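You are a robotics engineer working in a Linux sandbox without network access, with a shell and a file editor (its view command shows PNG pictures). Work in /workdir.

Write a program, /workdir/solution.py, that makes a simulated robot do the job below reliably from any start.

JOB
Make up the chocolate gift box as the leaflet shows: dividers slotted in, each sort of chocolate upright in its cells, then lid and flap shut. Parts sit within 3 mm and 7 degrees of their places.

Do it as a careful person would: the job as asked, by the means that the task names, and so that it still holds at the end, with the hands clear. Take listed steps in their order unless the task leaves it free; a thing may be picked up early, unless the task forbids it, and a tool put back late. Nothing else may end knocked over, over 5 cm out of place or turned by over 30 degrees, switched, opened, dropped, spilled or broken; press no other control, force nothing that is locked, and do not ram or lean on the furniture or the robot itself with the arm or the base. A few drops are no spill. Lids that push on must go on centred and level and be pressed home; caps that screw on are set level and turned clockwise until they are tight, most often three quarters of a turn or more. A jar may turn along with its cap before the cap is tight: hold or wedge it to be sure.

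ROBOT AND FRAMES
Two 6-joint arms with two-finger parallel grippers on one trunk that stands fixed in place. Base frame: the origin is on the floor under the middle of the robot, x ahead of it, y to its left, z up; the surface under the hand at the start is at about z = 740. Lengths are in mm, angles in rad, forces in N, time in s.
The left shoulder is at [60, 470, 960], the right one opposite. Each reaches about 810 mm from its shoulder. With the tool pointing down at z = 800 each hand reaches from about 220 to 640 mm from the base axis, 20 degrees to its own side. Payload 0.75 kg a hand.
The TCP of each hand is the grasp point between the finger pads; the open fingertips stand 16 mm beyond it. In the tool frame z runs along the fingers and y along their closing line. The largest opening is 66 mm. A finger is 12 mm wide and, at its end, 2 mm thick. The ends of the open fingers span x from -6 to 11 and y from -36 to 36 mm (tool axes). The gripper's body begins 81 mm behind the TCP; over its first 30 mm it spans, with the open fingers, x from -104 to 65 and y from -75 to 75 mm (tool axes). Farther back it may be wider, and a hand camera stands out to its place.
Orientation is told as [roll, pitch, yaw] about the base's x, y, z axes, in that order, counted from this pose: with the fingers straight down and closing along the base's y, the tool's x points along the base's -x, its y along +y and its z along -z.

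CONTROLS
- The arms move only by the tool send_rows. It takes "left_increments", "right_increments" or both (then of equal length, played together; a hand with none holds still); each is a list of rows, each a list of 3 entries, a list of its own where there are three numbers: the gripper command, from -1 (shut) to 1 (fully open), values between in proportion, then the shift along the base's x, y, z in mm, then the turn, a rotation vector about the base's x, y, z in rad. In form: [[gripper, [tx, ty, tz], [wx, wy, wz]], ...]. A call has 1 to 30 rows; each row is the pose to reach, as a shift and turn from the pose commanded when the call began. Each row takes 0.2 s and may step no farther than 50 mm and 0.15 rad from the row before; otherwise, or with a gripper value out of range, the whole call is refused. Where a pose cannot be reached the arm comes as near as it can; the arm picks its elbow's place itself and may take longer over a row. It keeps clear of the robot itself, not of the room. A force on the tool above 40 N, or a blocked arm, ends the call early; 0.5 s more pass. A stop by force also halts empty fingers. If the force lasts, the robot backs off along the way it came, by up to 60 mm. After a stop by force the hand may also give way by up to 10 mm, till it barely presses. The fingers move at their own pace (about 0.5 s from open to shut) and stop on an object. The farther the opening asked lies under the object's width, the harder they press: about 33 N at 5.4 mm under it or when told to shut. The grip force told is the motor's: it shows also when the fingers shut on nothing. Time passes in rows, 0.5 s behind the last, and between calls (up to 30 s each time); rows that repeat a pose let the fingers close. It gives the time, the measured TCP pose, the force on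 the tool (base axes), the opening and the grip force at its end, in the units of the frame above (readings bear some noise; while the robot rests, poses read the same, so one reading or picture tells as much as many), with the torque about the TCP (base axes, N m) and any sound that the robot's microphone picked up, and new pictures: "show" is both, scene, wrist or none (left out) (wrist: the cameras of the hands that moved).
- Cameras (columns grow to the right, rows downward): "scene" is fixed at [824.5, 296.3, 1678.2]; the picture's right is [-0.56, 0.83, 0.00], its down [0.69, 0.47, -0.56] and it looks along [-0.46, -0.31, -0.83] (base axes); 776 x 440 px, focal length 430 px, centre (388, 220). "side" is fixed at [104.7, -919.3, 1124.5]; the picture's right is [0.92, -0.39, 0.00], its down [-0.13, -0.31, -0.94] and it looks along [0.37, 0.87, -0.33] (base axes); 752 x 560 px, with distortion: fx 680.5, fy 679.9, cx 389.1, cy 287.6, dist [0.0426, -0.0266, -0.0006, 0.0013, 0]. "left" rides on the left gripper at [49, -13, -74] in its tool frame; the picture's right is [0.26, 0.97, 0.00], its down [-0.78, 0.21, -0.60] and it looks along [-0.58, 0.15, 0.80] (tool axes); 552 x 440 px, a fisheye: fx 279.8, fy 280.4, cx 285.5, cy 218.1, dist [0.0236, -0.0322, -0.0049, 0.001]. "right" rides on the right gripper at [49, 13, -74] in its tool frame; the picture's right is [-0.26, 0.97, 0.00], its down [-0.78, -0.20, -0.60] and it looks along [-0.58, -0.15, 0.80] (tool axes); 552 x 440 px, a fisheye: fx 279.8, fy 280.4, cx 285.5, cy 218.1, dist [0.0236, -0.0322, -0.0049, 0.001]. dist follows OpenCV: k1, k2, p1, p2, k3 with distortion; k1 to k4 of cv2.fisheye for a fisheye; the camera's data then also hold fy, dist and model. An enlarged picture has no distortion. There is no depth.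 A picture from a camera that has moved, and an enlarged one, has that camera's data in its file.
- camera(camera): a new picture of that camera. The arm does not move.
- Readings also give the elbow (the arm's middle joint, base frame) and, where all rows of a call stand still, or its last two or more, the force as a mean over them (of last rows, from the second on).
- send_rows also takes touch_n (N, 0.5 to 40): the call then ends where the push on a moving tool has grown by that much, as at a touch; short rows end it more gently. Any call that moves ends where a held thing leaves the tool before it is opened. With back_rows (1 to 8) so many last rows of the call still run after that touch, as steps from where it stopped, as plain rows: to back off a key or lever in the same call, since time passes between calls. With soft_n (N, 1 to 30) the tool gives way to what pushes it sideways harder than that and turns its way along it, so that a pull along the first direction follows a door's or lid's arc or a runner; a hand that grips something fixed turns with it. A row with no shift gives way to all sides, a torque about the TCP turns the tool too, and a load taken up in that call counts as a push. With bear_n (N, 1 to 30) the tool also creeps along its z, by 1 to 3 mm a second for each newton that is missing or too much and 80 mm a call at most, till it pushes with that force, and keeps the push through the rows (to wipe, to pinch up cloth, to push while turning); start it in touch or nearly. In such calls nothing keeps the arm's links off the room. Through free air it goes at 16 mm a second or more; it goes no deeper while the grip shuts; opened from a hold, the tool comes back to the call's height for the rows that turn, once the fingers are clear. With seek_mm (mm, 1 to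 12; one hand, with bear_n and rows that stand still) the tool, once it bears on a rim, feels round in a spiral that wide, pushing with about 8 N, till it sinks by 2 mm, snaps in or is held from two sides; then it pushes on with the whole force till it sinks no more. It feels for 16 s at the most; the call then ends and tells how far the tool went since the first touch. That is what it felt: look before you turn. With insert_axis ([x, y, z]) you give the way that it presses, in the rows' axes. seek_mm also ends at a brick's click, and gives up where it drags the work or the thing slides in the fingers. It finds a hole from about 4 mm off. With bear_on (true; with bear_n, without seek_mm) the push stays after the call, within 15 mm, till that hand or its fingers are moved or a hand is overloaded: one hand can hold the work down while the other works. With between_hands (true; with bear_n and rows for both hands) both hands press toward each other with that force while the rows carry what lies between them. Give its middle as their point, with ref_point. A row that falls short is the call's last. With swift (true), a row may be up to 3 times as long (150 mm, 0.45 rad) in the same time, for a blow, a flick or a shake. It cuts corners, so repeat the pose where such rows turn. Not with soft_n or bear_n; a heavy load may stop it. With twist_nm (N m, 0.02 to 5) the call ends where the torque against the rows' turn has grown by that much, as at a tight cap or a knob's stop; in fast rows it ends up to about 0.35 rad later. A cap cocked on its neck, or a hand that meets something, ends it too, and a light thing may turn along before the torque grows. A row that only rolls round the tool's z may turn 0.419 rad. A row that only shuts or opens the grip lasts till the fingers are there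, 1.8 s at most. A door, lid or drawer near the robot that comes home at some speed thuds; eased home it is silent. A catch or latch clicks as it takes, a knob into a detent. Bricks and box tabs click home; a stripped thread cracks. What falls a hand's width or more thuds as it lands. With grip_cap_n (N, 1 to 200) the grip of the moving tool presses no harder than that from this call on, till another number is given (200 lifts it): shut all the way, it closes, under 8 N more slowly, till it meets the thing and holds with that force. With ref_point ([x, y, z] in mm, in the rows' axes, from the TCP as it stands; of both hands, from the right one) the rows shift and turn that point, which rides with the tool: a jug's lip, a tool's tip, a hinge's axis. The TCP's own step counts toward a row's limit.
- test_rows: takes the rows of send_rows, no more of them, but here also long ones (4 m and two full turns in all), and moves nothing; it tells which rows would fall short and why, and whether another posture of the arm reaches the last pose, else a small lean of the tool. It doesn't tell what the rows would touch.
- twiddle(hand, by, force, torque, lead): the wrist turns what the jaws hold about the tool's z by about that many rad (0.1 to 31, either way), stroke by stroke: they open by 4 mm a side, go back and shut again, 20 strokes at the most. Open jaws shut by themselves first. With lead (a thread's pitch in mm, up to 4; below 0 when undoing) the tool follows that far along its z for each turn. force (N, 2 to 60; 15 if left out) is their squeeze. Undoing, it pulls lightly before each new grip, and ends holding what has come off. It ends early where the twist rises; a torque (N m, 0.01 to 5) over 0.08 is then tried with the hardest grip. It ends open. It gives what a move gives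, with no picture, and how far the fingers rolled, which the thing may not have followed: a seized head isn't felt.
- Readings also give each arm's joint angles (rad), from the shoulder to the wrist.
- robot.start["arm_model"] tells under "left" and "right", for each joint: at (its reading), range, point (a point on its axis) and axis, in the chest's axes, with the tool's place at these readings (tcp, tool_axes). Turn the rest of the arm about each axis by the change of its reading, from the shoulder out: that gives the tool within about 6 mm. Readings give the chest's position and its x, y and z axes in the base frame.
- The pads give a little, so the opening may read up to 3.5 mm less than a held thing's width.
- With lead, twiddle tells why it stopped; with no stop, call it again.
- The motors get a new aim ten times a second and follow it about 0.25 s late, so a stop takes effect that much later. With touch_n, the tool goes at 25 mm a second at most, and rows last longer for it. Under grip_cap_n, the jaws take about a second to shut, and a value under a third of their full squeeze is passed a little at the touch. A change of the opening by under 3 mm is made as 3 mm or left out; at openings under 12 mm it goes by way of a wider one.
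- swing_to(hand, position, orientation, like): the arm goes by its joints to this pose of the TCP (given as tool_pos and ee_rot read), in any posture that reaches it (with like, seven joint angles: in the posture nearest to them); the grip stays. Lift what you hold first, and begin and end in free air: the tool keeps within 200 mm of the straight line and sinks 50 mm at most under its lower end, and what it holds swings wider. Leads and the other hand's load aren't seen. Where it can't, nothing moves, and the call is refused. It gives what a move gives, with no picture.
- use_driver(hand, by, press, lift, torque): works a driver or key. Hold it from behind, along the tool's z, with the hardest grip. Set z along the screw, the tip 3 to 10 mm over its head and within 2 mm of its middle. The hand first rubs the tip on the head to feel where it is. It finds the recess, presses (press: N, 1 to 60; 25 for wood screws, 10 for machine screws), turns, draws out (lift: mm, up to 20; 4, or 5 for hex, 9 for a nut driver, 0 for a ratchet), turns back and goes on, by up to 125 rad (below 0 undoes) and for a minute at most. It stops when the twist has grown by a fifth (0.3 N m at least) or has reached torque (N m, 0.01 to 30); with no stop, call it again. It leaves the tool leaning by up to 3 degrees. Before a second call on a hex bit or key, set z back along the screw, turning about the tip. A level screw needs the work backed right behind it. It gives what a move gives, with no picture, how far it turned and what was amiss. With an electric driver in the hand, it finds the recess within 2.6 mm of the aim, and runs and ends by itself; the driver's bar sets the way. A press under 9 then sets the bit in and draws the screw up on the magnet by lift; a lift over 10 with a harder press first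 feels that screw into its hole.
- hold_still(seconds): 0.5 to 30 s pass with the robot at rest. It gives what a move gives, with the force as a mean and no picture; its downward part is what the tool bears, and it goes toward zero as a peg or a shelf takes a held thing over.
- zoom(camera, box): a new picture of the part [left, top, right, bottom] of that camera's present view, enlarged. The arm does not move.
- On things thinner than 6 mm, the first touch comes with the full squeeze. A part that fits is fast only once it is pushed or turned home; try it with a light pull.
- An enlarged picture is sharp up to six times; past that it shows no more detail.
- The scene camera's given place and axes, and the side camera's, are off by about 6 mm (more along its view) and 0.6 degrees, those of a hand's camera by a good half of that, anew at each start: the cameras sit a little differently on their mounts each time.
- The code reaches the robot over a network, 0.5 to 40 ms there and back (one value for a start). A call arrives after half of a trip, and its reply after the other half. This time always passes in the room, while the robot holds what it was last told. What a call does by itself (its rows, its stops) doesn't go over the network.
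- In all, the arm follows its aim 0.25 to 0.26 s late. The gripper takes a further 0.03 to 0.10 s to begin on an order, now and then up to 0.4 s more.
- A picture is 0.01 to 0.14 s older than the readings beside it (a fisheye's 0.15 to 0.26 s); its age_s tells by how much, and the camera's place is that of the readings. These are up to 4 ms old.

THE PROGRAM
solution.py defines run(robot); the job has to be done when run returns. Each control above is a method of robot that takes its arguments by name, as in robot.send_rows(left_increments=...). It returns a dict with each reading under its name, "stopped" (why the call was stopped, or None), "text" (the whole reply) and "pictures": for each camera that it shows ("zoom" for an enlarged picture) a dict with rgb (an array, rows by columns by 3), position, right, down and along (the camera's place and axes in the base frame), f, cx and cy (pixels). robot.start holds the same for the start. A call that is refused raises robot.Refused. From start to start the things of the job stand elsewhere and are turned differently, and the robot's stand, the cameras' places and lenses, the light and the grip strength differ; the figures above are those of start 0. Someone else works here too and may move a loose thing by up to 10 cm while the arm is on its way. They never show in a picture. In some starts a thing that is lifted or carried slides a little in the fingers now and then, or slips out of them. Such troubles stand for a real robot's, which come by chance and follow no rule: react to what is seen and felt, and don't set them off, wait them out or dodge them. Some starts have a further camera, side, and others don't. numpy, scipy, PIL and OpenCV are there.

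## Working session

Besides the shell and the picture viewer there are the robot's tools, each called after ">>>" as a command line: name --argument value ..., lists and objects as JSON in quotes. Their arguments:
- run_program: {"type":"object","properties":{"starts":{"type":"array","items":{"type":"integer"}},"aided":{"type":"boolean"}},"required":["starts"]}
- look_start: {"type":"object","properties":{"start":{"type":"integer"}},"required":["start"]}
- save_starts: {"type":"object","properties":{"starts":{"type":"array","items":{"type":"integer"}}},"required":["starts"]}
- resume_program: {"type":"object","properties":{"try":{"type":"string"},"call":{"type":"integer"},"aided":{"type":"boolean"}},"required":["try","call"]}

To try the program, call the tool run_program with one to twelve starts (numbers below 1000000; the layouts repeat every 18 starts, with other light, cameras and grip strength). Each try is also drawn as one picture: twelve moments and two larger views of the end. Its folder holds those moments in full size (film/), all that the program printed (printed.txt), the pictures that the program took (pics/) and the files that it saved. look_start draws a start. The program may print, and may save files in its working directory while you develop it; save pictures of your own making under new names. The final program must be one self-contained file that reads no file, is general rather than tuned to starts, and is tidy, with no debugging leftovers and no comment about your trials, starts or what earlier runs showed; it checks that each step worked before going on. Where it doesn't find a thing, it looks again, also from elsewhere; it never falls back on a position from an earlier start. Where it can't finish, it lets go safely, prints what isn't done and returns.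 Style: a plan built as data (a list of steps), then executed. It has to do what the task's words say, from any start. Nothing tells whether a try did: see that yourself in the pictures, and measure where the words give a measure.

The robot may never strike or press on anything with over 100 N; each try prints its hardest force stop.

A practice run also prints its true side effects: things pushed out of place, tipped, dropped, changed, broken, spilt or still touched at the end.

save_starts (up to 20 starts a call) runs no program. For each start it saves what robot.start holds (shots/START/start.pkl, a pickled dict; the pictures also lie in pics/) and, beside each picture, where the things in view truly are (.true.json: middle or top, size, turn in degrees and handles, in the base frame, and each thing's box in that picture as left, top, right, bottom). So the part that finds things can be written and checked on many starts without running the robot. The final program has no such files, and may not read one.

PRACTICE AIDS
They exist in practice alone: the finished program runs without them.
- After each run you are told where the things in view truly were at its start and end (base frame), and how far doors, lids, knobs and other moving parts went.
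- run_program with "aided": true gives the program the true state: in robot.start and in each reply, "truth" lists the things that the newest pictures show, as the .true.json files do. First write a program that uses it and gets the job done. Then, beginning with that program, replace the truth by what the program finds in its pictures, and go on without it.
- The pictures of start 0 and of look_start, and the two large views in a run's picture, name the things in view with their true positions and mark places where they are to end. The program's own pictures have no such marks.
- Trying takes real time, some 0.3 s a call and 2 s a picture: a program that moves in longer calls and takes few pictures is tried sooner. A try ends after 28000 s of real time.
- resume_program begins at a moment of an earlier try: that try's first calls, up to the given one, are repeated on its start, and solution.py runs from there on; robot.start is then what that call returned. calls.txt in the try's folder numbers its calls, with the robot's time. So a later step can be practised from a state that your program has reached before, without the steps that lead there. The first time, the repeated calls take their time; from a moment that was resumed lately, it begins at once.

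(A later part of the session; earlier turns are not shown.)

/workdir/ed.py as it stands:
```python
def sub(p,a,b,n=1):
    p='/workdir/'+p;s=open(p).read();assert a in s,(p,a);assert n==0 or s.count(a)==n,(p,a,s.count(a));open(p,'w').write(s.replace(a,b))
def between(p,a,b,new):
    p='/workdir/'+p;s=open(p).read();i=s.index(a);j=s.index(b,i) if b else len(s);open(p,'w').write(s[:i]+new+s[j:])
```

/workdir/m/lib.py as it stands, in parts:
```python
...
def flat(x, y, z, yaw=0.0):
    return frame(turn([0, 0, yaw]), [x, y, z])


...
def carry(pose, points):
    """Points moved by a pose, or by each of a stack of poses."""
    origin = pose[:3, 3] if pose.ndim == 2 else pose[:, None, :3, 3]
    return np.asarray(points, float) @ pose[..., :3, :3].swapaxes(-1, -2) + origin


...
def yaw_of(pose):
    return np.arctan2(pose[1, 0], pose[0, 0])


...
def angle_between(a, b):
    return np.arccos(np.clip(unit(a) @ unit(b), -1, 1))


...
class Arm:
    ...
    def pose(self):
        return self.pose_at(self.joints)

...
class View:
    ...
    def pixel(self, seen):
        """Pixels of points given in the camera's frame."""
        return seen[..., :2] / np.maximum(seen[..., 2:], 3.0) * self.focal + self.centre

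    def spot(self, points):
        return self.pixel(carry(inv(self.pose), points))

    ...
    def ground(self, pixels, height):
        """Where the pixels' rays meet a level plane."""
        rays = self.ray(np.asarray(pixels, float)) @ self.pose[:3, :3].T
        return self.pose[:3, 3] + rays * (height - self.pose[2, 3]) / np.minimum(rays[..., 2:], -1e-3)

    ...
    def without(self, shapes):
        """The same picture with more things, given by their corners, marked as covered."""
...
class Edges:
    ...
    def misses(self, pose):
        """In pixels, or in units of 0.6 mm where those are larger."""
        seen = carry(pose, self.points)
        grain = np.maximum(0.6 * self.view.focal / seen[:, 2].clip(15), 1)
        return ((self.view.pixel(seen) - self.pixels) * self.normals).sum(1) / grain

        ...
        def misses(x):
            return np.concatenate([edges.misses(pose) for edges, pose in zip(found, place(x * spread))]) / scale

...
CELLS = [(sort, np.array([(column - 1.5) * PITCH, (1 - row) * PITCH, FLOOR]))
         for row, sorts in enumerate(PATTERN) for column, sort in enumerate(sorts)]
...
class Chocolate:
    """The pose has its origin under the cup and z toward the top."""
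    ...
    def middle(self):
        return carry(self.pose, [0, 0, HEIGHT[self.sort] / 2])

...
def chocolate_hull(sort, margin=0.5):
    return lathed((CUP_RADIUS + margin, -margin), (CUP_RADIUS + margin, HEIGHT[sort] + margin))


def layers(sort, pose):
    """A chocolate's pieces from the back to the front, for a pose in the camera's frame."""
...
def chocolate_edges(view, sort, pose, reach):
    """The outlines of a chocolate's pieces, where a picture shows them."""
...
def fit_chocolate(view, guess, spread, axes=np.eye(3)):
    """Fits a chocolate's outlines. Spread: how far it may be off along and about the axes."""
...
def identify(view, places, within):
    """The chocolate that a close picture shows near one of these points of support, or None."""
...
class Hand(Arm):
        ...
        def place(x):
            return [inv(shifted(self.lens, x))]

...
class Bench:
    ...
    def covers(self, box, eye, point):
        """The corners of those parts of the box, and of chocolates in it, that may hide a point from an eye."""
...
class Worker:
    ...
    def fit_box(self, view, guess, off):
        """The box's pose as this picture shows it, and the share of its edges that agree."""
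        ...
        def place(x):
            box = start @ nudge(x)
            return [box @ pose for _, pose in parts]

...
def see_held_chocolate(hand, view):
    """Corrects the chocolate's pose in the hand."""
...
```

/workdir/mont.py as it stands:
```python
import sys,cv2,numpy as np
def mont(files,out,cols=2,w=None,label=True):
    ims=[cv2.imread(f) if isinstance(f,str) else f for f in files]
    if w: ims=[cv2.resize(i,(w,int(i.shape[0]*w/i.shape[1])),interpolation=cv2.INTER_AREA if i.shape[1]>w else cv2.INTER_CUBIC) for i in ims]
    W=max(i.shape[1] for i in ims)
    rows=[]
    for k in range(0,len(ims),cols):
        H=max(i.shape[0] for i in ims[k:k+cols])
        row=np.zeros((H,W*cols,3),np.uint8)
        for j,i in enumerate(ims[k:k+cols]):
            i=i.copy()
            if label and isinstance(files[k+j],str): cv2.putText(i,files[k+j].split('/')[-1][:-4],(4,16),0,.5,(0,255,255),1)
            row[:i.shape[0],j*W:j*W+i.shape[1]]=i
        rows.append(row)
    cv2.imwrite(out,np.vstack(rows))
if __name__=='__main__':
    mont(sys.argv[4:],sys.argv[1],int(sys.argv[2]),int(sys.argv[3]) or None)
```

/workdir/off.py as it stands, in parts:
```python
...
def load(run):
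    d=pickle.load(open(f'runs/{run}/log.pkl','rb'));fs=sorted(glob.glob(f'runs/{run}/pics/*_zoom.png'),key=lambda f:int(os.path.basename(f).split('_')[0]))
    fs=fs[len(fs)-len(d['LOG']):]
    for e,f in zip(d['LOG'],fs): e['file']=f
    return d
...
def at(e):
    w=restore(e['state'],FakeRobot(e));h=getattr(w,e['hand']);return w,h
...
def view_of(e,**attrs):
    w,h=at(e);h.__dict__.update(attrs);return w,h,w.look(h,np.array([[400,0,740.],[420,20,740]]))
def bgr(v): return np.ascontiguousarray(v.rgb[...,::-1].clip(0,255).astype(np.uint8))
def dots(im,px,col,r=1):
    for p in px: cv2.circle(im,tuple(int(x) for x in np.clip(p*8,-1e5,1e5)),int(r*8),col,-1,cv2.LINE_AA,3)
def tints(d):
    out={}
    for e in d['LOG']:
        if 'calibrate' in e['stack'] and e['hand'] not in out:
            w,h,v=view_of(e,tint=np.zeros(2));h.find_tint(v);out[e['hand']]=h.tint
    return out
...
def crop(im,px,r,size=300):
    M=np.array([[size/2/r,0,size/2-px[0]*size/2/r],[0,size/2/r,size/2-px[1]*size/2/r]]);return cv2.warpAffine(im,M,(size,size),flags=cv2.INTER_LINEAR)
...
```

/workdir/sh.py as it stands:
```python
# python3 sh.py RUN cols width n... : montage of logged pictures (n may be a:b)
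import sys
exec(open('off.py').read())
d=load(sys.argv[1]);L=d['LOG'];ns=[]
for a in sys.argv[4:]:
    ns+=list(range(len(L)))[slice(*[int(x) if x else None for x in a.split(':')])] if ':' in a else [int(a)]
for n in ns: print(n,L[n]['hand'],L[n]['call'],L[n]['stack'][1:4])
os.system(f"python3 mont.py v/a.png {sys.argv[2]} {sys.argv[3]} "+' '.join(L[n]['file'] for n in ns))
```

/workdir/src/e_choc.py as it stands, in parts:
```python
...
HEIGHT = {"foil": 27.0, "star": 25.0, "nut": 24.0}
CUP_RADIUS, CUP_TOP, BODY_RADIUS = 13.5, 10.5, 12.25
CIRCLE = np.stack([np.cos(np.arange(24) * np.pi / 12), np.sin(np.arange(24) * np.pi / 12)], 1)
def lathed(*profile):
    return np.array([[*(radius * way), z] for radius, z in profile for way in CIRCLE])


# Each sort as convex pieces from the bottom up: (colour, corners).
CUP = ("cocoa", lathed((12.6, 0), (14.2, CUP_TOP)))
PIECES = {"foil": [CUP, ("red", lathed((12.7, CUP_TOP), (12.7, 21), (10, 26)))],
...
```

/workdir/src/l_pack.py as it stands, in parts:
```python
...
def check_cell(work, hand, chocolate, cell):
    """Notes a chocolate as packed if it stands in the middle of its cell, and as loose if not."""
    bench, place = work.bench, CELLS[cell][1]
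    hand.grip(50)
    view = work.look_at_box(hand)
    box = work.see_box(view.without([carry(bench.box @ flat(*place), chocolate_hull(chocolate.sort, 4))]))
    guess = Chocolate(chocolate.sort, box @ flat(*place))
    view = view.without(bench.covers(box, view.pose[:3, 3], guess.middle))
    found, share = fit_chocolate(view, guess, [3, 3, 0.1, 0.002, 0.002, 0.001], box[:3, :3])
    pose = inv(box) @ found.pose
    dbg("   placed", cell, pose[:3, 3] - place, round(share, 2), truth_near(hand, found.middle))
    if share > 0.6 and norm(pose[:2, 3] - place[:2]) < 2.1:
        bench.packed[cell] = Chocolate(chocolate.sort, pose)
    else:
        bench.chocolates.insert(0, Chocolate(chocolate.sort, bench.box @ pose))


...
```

View /workdir/v/a.png

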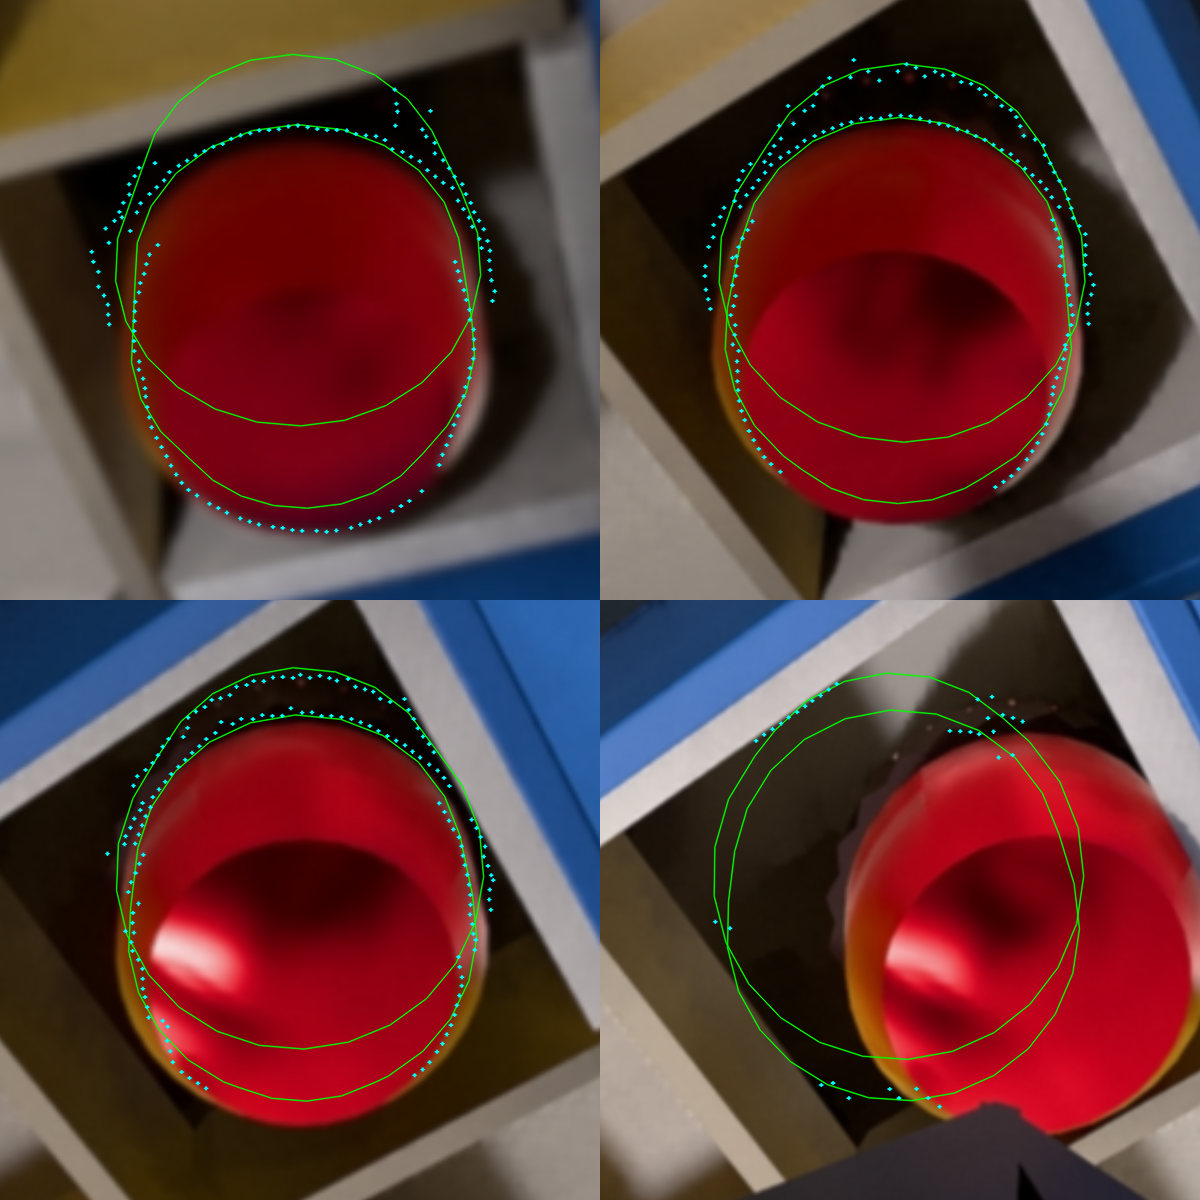

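```bash
cd /workdir && cat >> off.py <<'E'
def zoomed(v,c,size=600,span=48,edges=True,col=(0,255,0),gain=1):
    k=size/(span*v.focal/norm(c.middle-v.pose[:3,3]));m=v.spot(c.middle)
    im=crop((bgr(v)/255.)**(1/gain)*255,m,size/2/k,size).astype(np.uint8);P=inv(v.pose)@c.pose
    for colour,corners in layers(c.sort,P):
        cv2.polylines(im,[cv2.convexHull((((v.pixel(carry(P,corners))-m)*k+size/2)*16).astype(np.int32))],True,col,1,cv2.LINE_AA,4)
    if edges:
        e=chocolate_edges(v,c.sort,P,4);ms=abs(e.misses(P))<1.2
        dots(im,(e.pixels[ms]-m)*k+size/2,(255,255,0),1.2);dots(im,(e.pixels[~ms]-m)*k+size/2,(255,0,255),1.2)
    return im
def grid(ims,cols,f='v/a.png'):
    ims=ims+[ims[0]*0]*(-len(ims)%cols);cv2.imwrite(f,np.vstack([np.hstack(ims[k:k+cols]) for k in range(0,len(ims),cols)]))
def label(im,t): cv2.putText(im,t,(4,14),0,.45,(0,255,255),1,cv2.LINE_AA);return im
E
cat > t24.py <<'E'
exec(open('off.py').read())
ims=[]
d=load('028_start3');L=d['LOG']
w,h,v=view_of(L[0]);c=min(w.bench.chocolates,key=lambda c:norm(c.middle-[402,-148,769]))
f=identify(v,[np.r_[c.middle[:2],755]],16);ims.append(zoomed(v,f,500,gain=1.5))
w,h,v=view_of(L[1]);see_held_chocolate(h,v);ims.append(zoomed(v,Chocolate('foil',h.pose@h.hold),500,gain=1.5))
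for run in sorted(os.listdir('runs')):
    if run[:3] in('019','020'):
        L=load(run)['LOG'];print(run,len(L),[e['n'] for e in L if 'survey' not in e['stack'] and 'calibrate' not in e['stack']][:40],L[-1]['stack'])
grid(ims,2)
E
python3 t24.py; cat t17.py | head -40
```

```text
019_start12 29 [0, 1, 2, 11, 12, 13, 14, 15, 16, 17, 18, 19, 20, 21, 22, 23, 24, 25, 26, 27, 28] ['look', 'run', '<module>', '_run_code', '_run_module_as_main']
019_start3 29 [0, 1, 2, 11, 12, 13, 14, 15, 16, 17, 18, 19, 20, 21, 22, 23, 24, 25, 26, 27, 28] ['look', 'run', '<module>', '_run_code', '_run_module_as_main']
020_start12 36 [0, 1, 2, 11, 12, 13, 14, 15, 16, 17, 18, 19, 20, 21, 22, 23, 24, 25, 26, 27, 28, 29, 30, 31, 32, 33, 34, 35] ['look', 'run', '<module>', '_run_code', '_run_module_as_main']
exec(open('off.py').read())
d=load('021_start3');ims=[]
e=d['LOG'][-13];w,h,v=view_of(e);dv=min([x for x in w.bench.dividers if x.kind=='long'],key=lambda x:x.pose[0,3]);print(dv.pose[:3,3],h.pose[:3,3])
p,sh=fit_divider(v,dv,9);print(p[:3,3],sh,six_of(inv(dv.pose)@p)*[1,1,1,57,57,57])
im=bgr(v);draw_solid(im,v,DIVIDERS['long'],dv.pose,(255,0,0));draw_solid(im,v,DIVIDERS['long'],p);ims.append(im)
for k in (-12,-11):
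    e=d['LOG'][k];w,h,v=view_of(e);im=bgr(v);b=w.see_box(v);draw_solid(im,v,BOX,b);draw_solid(im,v,DIVIDERS['long'],w.left.pose@w.left.hold,(0,255,0));ims.append(im)
mont(ims,'v/a.png',3,552)
```

View /workdir/v/a.png

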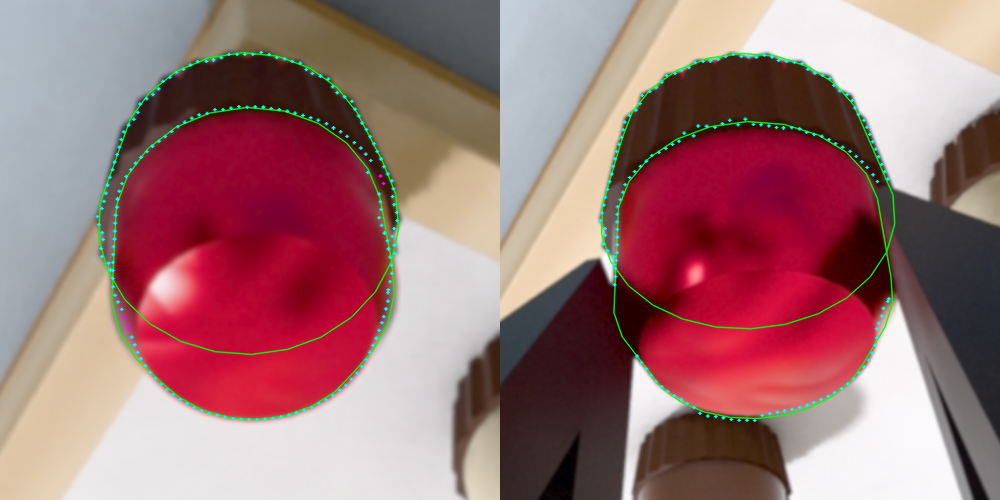

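```bash
cd /workdir && python3 - <<'E'
from ed import *
between('src/e_choc.py','CUP = ("cocoa"','SOLE =','''CUP = ("cocoa", lathed((13.0, 0), (14.6, CUP_TOP)))
PIECES = {"foil": [CUP, ("red", lathed((13.1, CUP_TOP), (13.1, 21.7), (10.4, 26.9)))],
          "star": [CUP, ("cream", lathed((13.5, CUP_TOP), (13.1, 22.5), (11.6, 25))),
                   ("star", lathed((4.5, 25.5)))],
          "nut": [CUP, ("cocoa", lathed((13.5, CUP_TOP), (13.5, 19.5), (9.2, 22), (4, 23))),
                  ("orange", lathed((3.6, 23), (2.7, 24.6), (1, 25.6)))]}
''')
sub('src/e_choc.py','CUP_RADIUS, CUP_TOP, BODY_RADIUS = 13.5, 10.5, 12.25','CUP_RADIUS, CUP_TOP = 13.5, 10.8')
sub('src/l_pack.py','if share > 0.6 and norm(pose[:2, 3] - place[:2]) < 2.1:','if True:')
E
cat ed.py; grep -n "CUP = " -A8 src/e_choc.py; grep -n BODY_RADIUS -r src mock.py; python3 res.py 027_start3 div4 choc12; ./mk.sh dev.py e13.py r.py
```

```text
def sub(p,a,b,n=1):
    p='/workdir/'+p;s=open(p).read();assert a in s,(p,a);assert n==0 or s.count(a)==n,(p,a,s.count(a));open(p,'w').write(s.replace(a,b))
def between(p,a,b,new):
    p='/workdir/'+p;s=open(p).read();i=s.index(a);j=s.index(b,i) if b else len(s);open(p,'w').write(s[:i]+new+s[j:])
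15:CUP = ("cocoa", lathed((13.0, 0), (14.6, CUP_TOP)))
16-PIECES = {"foil": [CUP, ("red", lathed((13.1, CUP_TOP), (13.1, 21.7), (10.4, 26.9)))],
17-          "star": [CUP, ("cream", lathed((13.5, CUP_TOP), (13.1, 22.5), (11.6, 25))),
18-                   ("star", lathed((4.5, 25.5)))],
19-          "nut": [CUP, ("cocoa", lathed((13.5, CUP_TOP), (13.5, 19.5), (9.2, 22), (4, 23))),
20-                  ("orange", lathed((3.6, 23), (2.7, 24.6), (1, 25.6)))]}
21-SOLE = lathed((10.5, 0))
22-POSTURES = ([np.eye(3), about(0, np.pi)]
23-            + [about(2, yaw) @ about(1, np.pi / 2) for yaw in np.radians(np.arange(0, 360, 22.5))])
resume call 253
```

>>> resume_program --try "027_start3" --call 253 --aided true

```text
start 3: the program ran to its end; ended at 599 s after 74 calls; force stops 0; side effects: chocolates short is still touched; chocolates short is still touched; picture: runs/029_start3/film.png
truly, at the start (base frame, mm): chocolate gift box middle [481.0, 5.0, 757.0], turned 111.0 degrees; long divider middle [594.0, 266.0, 766.0], turned -92.0 degrees; long divider middle [552.0, 268.0, 766.0], turned -92.0 degrees; short divider middle [510.0, 269.0, 766.0], turned -92.0 degrees; short divider middle [468.0, 271.0, 766.0], turned -92.0 degrees; short divider middle [426.0, 272.0, 766.0], turned -92.0 degrees; foiled chocolate middle [397.0, -148.0, 768.0], turned -178.0 degrees; star chocolate middle [499.0, -271.0, 767.0], turned 63.0 degrees; nut chocolate middle [360.0, -411.0, 752.0], turned 116.0 degrees; star chocolate middle [446.0, -157.0, 767.0], turned -104.0 degrees; nut chocolate middle [440.0, -241.0, 767.0], turned -76.0 degrees; foiled chocolate middle [558.0, -252.0, 768.0], turned -48.0 degrees; foiled chocolate middle [367.0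, -311.0, 753.0], turned 113.0 degrees; nut chocolate middle [479.0, -350.0, 767.0], turned 162.0 degrees; star chocolate middle [650.0, -240.0, 753.0], turned 105.0 degrees; nut chocolate middle [618.0, -432.0, 753.0], turned -163.0 degrees
truly, at the end (base frame, mm): chocolate gift box middle [343.0, 37.0, 757.0], turned -25.0 degrees; long divider middle [335.0, 18.0, 786.0], turned -28.0 degrees; long divider middle [351.0, 55.0, 782.0], turned -28.0 degrees; short divider middle [307.0, 55.0, 786.0], turned -113.0 degrees; short divider middle [342.0, 36.0, 784.0], turned 67.0 degrees; short divider middle [378.0, 17.0, 782.0], turned 66.0 degrees; foiled chocolate middle [304.0, 98.0, 757.0], turned -73.0 degrees; star chocolate middle [499.0, -271.0, 767.0], turned 63.0 degrees; nut chocolate middle [360.0, -411.0, 752.0], turned 116.0 degrees; star chocolate middle [343.0, 83.0, 756.0], turned -114.0 degrees; nut chocolate middle [440.0, -241.0, 767.0], turned -76.0 degrees; foiled chocolate middle [558.0, -252.0, 768.0], turned -48.0 degrees; foiled chocolate middle [367.0, -311.0, 753.0], turned 113.0 degrees; nut chocolate middle [479.0, -350.0, 767.0], turned 162.0 degrees; star chocolate middle [650.0, -240.0, 753.0], turned 105.0 degrees; nut chocolate middle [618.0, -432.0, 753.0], turned -163.0 degrees
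choc3 the box isn't where it was ['pack_chocolate', 'set_in_cell', 'check_cell', 'see_box']
```

```bash
cd /workdir && cat runs/029_start3/dbg.txt; python3 sh.py 029_start3 4 380 :
```

```text
   see foil [ 403.5 -150.4  769.4] [-0.   0.1  1. ] -0.24557519118877735 3.6 ('right', np.float64(-15.0), 44)
      settle right 1 [1.3 0.2 6.2] call 258
      settle right 4 [0.7 0.5 5.5] call 262
      grip right 0.0 26.1 6.6 [ 401.2 -145.6  784.9] call 263
   hold [-1.3 -0.3 -0.1] [-15.  -14.3] 0.99 1
      settle right 1 [ 1.8  0.5 10. ] call 267
      grip right 40.1 40.0 0.0 [ 277.8 -125.1  769.4] call 268
   see foil [ 279.1 -122.4  754.2] [-0. -0.  1.] -1.247566508855357 3.6 ('right', np.float64(-15.0), 44)
      settle right 1 [1.4 1.1 5.7] call 272
      settle right 3 [0.6 0.1 4.9] call 275
      grip right 0.0 26.1 4.9 [ 278.4 -125.7  769.5] call 276
   hold [-0.6 -0.1  0.3] [-15.  -16.7] 1.0 1
   hold [-1.  -0.2  1.1] [-16.7 -12.7] 0.92 1
      settle right 2 [0.9 0.2 5.5] call 282
      settle right 4 [0.3 0.  3.3] call 287
   cell 0 [-0.  -0.3  1.2  0.1 -0.  -0.1] 26.1
      grip right 30.1 29.9 0.1 [312.1 103.  778.7] call 288
      grip right 50.0 50.2 0.1 [312.4 103.2 812.6] call 290
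   placed 0 [-0.5 -3.3  0. ] 0.39 [('foil', [307.0, 101.0, 757.0], 0)]
== choc1 call 291 pic 6 t 536.4 real 62 cpu 3
   see star [ 450.2 -154.   768.1] [-0. -0.  1.] 2.5038147169921103 3.5 ('right', np.float64(-15.0), 44)
      settle right 1 [2.1 3.3 8.2] call 294
      settle right 1 [0.7 0.3 7. ] call 295
      grip right 0.0 24.9 4.5 [ 447.9 -157.9  787.6] call 296
   hold [0.2 0.1 0.5] [-15.  -17.1] 0.99 1
   hold [-0.5 -0.1 -0.1] [-17.1 -13.6] 0.88 1
      settle right 1 [0.9 0.7 4.8] call 301
      settle right 2 [0.5 0.6 4.2] call 304
   cell 1 [-0.7  0.2  1.7  0.1  0.2  0. ] 24.9
      grip right 28.9 28.7 0.1 [348.3  83.1 776.8] call 305
      grip right 50.0 49.9 0.1 [348.4  82.5 811. ] call 307
   placed 1 [ 0.6 -0.3  0. ] 0.4 [('star', [346.0, 83.0, 756.0], 0)]
== choc2 call 308 pic 10 t 567.0 real 92 cpu 5
   see foil [ 506.  -134.6  769.1] [-0. -0.  1.] -0.7450432591399476 1.4 ('right', np.float64(-7.0), 44)
      settle right 1 [2.4 2.3 8.7] call 311
      settle right 2 [0.6 0.5 3.2] call 313
      grip right 0.0 26.4 3.5 [ 504.  -137.3  784.3] call 314
   hold [-1.8 -0.3 -0.7] [-7.5 -7.5] 0.98 1
   hold [-0.2 -0.3 -0.8] [-7.5 -4.3] 0.91 1
      settle right 3 [1.6 3.  2.5] call 321
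      settle right 1 [0.2 0.1 1.3] call 323
   cell 5 [-0.2  0.2  1.2  0.  -0.  -0.1] 26.4
      grip right 30.4 27.3 0.0 [332.   48.8 775. ] call 324
      grip right 50.0 31.9 0.0 [331.5  47.2 806.2] call 326
0 right 257 ['see_chocolate', 'pick_chocolate', 'pack_chocolate']
1 right 265 ['pick_chocolate', 'pack_chocolate', '<lambda>']
2 right 271 ['see_chocolate', 'pick_chocolate', 'pack_chocolate']
3 right 278 ['pick_chocolate', 'pack_chocolate', '<lambda>']
4 right 280 ['look_at_box', 'set_in_cell', 'pack_chocolate']
5 right 291 ['look_at_box', 'check_cell', 'set_in_cell']
6 right 293 ['see_chocolate', 'pick_chocolate', 'pack_chocolate']
7 right 298 ['pick_chocolate', 'pack_chocolate', '<lambda>']
8 right 300 ['look_at_box', 'set_in_cell', 'pack_chocolate']
9 right 308 ['look_at_box', 'check_cell', 'set_in_cell']
10 right 310 ['see_chocolate', 'pick_chocolate', 'pack_chocolate']
11 right 316 ['pick_chocolate', 'pack_chocolate', '<lambda>']
12 right 318 ['look_at_box', 'set_in_cell', 'pack_chocolate']
13 right 327 ['look_at_box', 'check_cell', 'set_in_cell']
```

View /workdir/v/a.png

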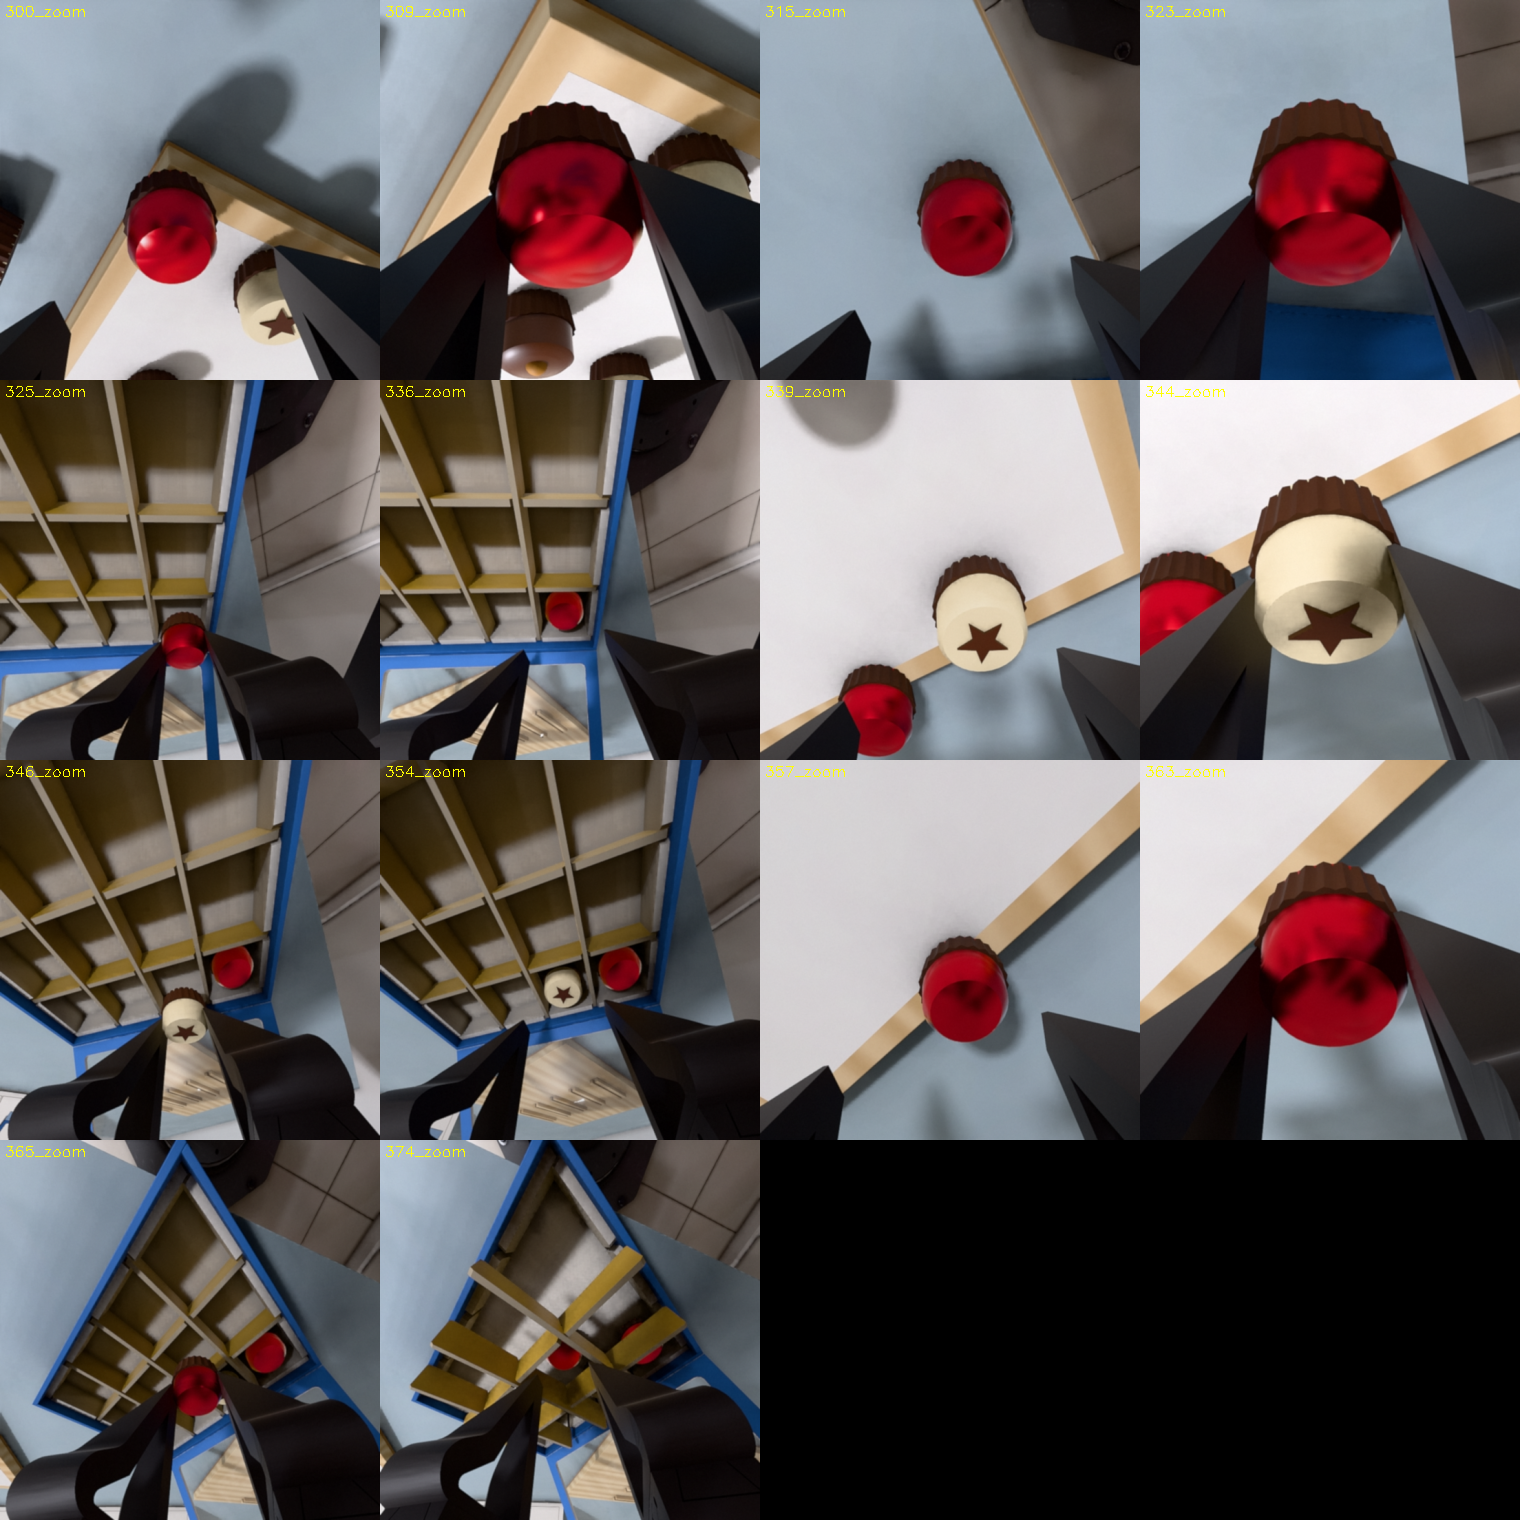

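```bash
cd /workdir && cat > t24.py <<'E'
exec(open('off.py').read())
ims=[]
d=load('029_start3');L=d['LOG']
w,h,v=view_of(L[6]);c=min(w.bench.chocolates,key=lambda c:norm(c.middle-[450,-154,769]))
f=identify(v,[np.r_[c.middle[:2],755]],16);ims.append(zoomed(v,f,500,gain=1.2))
for n in (7,8):
    w,h,v=view_of(L[n]);see_held_chocolate(h,v);ims.append(zoomed(v,Chocolate('star',h.pose@h.hold),500,gain=1.2));print(h.hold[:3,3],carry(inv(h.hold),[[x,0,16] for x in(-5,5)]))
for n,cell in ((5,0),(9,1),(9,0)):
    w,h,v=view_of(L[n]);sort,place=CELLS[cell];w.bench.packed.pop(cell,0)
    box,share=w.fit_box(v.without([carry(w.bench.box@flat(*place),chocolate_hull('foil',4))]),w.bench.box,5)
    g=Chocolate(sort,box@flat(*place));v3=v.without(w.bench.covers(box,v.pose[:3,3],g.middle))
    f,s=fit_chocolate(v3,g,[3,3,.1,.002,.002,.001],box[:3,:3]);print('  ',(inv(box)@f.pose)[:3,3]-place,s);ims.append(zoomed(v3,f,500,gain=1.5))
grid(ims,3)
for n,m in((4,5),(8,9),(12,13)):
    w,h=at(L[n]);w2,h2=at(L[m]);T=inv(w.bench.box)@h2.pose;print('yaw',np.degrees(yaw_of(T)).round(),'z',T[:3,2].round(2),'tips on choc',carry(inv(h.hold),[[x,0,16] for x in(-5,5)])[:,2])
E
python3 t24.py
```

```text
[ 4.6  0.1 30.4] [[ 4.9 -0.1 16.6]
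 [-4.6 -0.1 13.7]]
[ 4.2  0.  30.4] [[ 5.5 -0.  16.1]
 [-4.2 -0.  13.8]]
   [-1.3 -2.6  0. ] 0.512
   [ 0.6 -0.3  0. ] 0.3972602739726027
   [-0.8 -1.3  0. ] 0.5241379310344828
yaw -75.0 z [-0.   0.2 -1. ] tips on choc [16.1 13.2]
yaw -90.0 z [ 0.   0.2 -1. ] tips on choc [16.6 13.7]
yaw -120.0 z [ 0.   0.1 -1. ] tips on choc [14.3 13. ]
```

View /workdir/v/a.png

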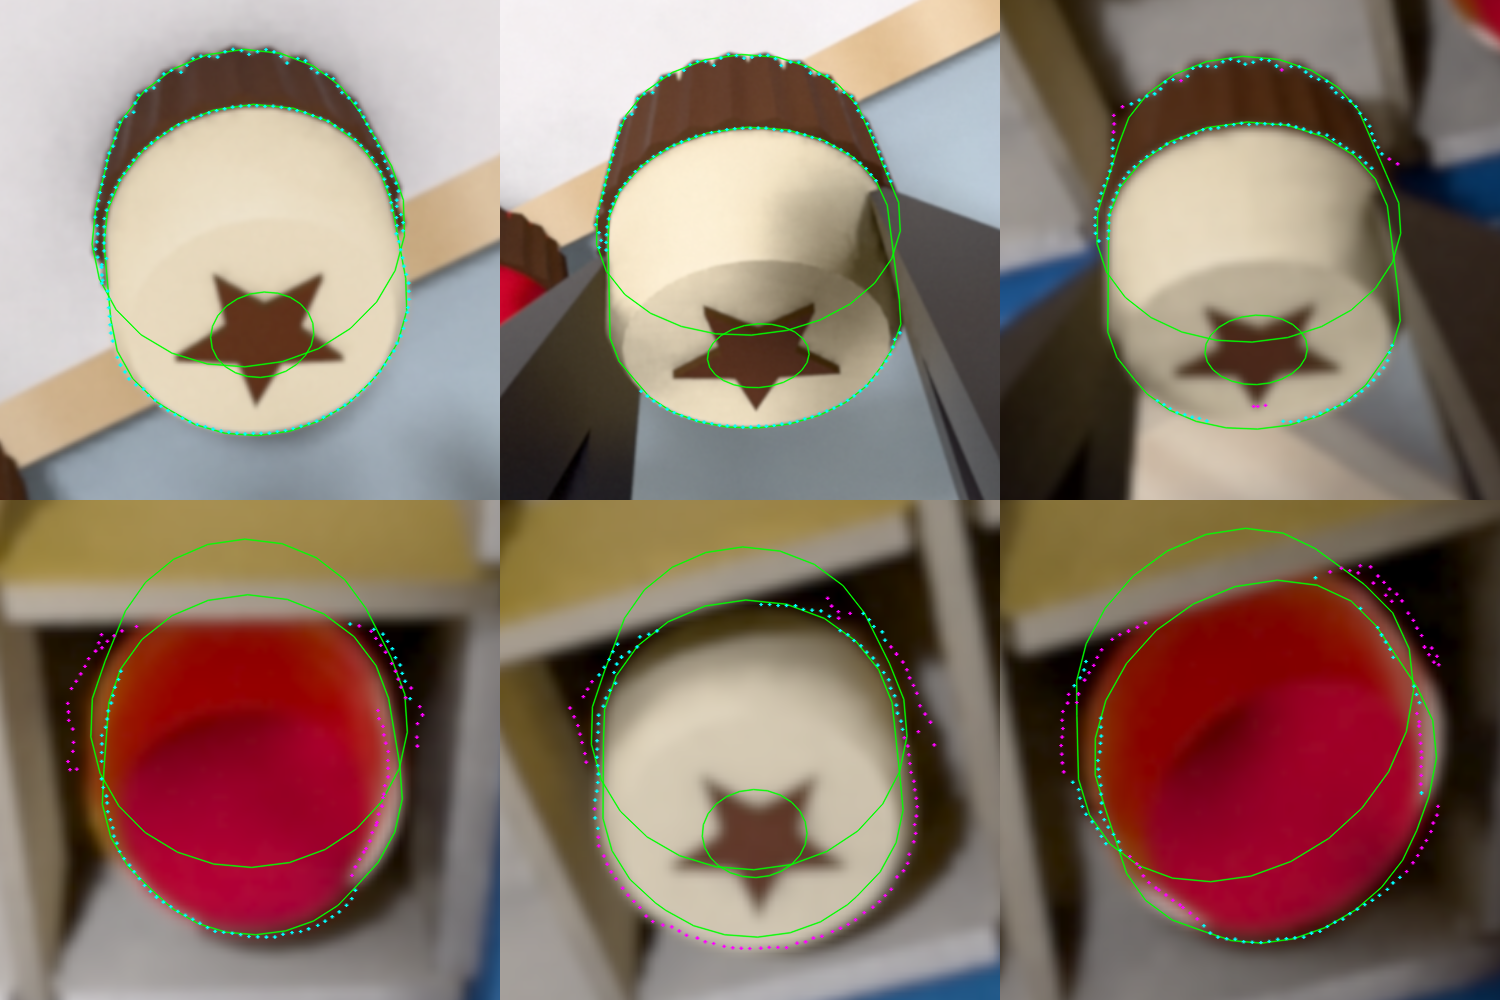

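```bash
cd /workdir && cat > t25.py <<'E'
exec(open('off.py').read())
V=[];ims=[]
for run in ('019_start3','019_start12','020_start12'):
    d=load(run);T=tints(d)
    for e in d['LOG'][11:]:
        if 'survey' in e['stack']: continue
        w,h,v=view_of(e,tint=T[e['hand']]);
        if v.focal<200: continue
        tr=[t for t in d['SEEN'].values() if t['name'].endswith('chocolate')]
        c=v.ground(v.size/2.,755);tr=[t for t in tr if norm((np.array(t['centre'])-c)[:2])<45]
        if not tr: continue
        t=min(tr,key=lambda t:norm((np.array(t['centre'])-c)[:2]))
        f=identify(v,[np.r_[t['centre'][:2],740 if t['centre'][2]<760 else 755]],20)
        if f is None: print(run,e['n'],'none');continue
        ang=np.degrees(angle_between(f.axis,v.pose[:3,3]-f.middle))
        print(len(V),run,e['n'],t['name'][:4],t['tilt'],f.sort,round(ang),round(norm(v.pose[:3,3]-f.middle)));V.append((run,e['n'],T[e['hand']],f.sort,f.pose))
        ims.append(label(zoomed(v,f,220,42,False,gain=1.3),str(len(V)-1)))
pickle.dump(V,open('m/chv.pkl','wb'));grid(ims,7)
E
python3 t25.py
```

```text
0 019_start3 19 foil 0 foil 52 142
1 019_start3 20 star 0 star 25 141
2 019_start3 21 nut  0 nut 11 143
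3 019_start3 22 star 0 star 36 137
4 019_start3 23 nut  0 nut 21 139
5 019_start3 24 foil 0 foil 25 143
6 019_start3 25 foil 0 foil 13 151
7 019_start3 26 nut  0 nut 12 139
8 019_start3 27 star 96 star 120 147
9 019_start3 28 nut  90 nut 140 145
10 019_start12 13 foil 0 foil 10 318
11 019_start12 14 nut  0 nut 175 333
12 019_start12 19 foil 90 foil 96 139
13 019_start12 20 star 0 star 22 140
14 019_start12 21 nut  0 nut 36 139
15 019_start12 22 star 96 star 90 140
16 019_start12 23 nut  90 nut 117 136
17 019_start12 24 foil 0 foil 22 142
18 019_start12 25 foil 0 foil 36 148
19 019_start12 26 nut  0 nut 11 143
20 019_start12 27 star 96 star 102 140
21 019_start12 28 nut  90 nut 143 141
22 020_start12 12 foil 90 foil 96 151
23 020_start12 13 foil 90 foil 87 150
24 020_start12 14 foil 90 foil 78 157
25 020_start12 15 foil 90 foil 91 196
26 020_start12 16 star 0 star 35 147
27 020_start12 17 star 0 star 35 148
28 020_start12 18 star 0 star 40 154
29 020_start12 19 star 0 star 30 193
30 020_start12 20 nut  0 nut 35 143
31 020_start12 21 nut  0 nut 36 144
32 020_start12 22 nut  0 nut 39 151
33 020_start12 23 nut  0 nut 31 190
34 020_start12 24 star 96 star 88 147
35 020_start12 25 star 96 star 95 147
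36 020_start12 26 star 96 star 112 153
37 020_start12 27 star 96 star 99 192
38 020_start12 28 nut  90 nut 115 144
020_start12 29 none
020_start12 30 none
020_start12 31 none
39 020_start12 32 foil 0 foil 34 149
40 020_start12 33 foil 0 foil 34 150
41 020_start12 34 foil 0 foil 38 158
42 020_start12 35 foil 0 foil 29 195
```

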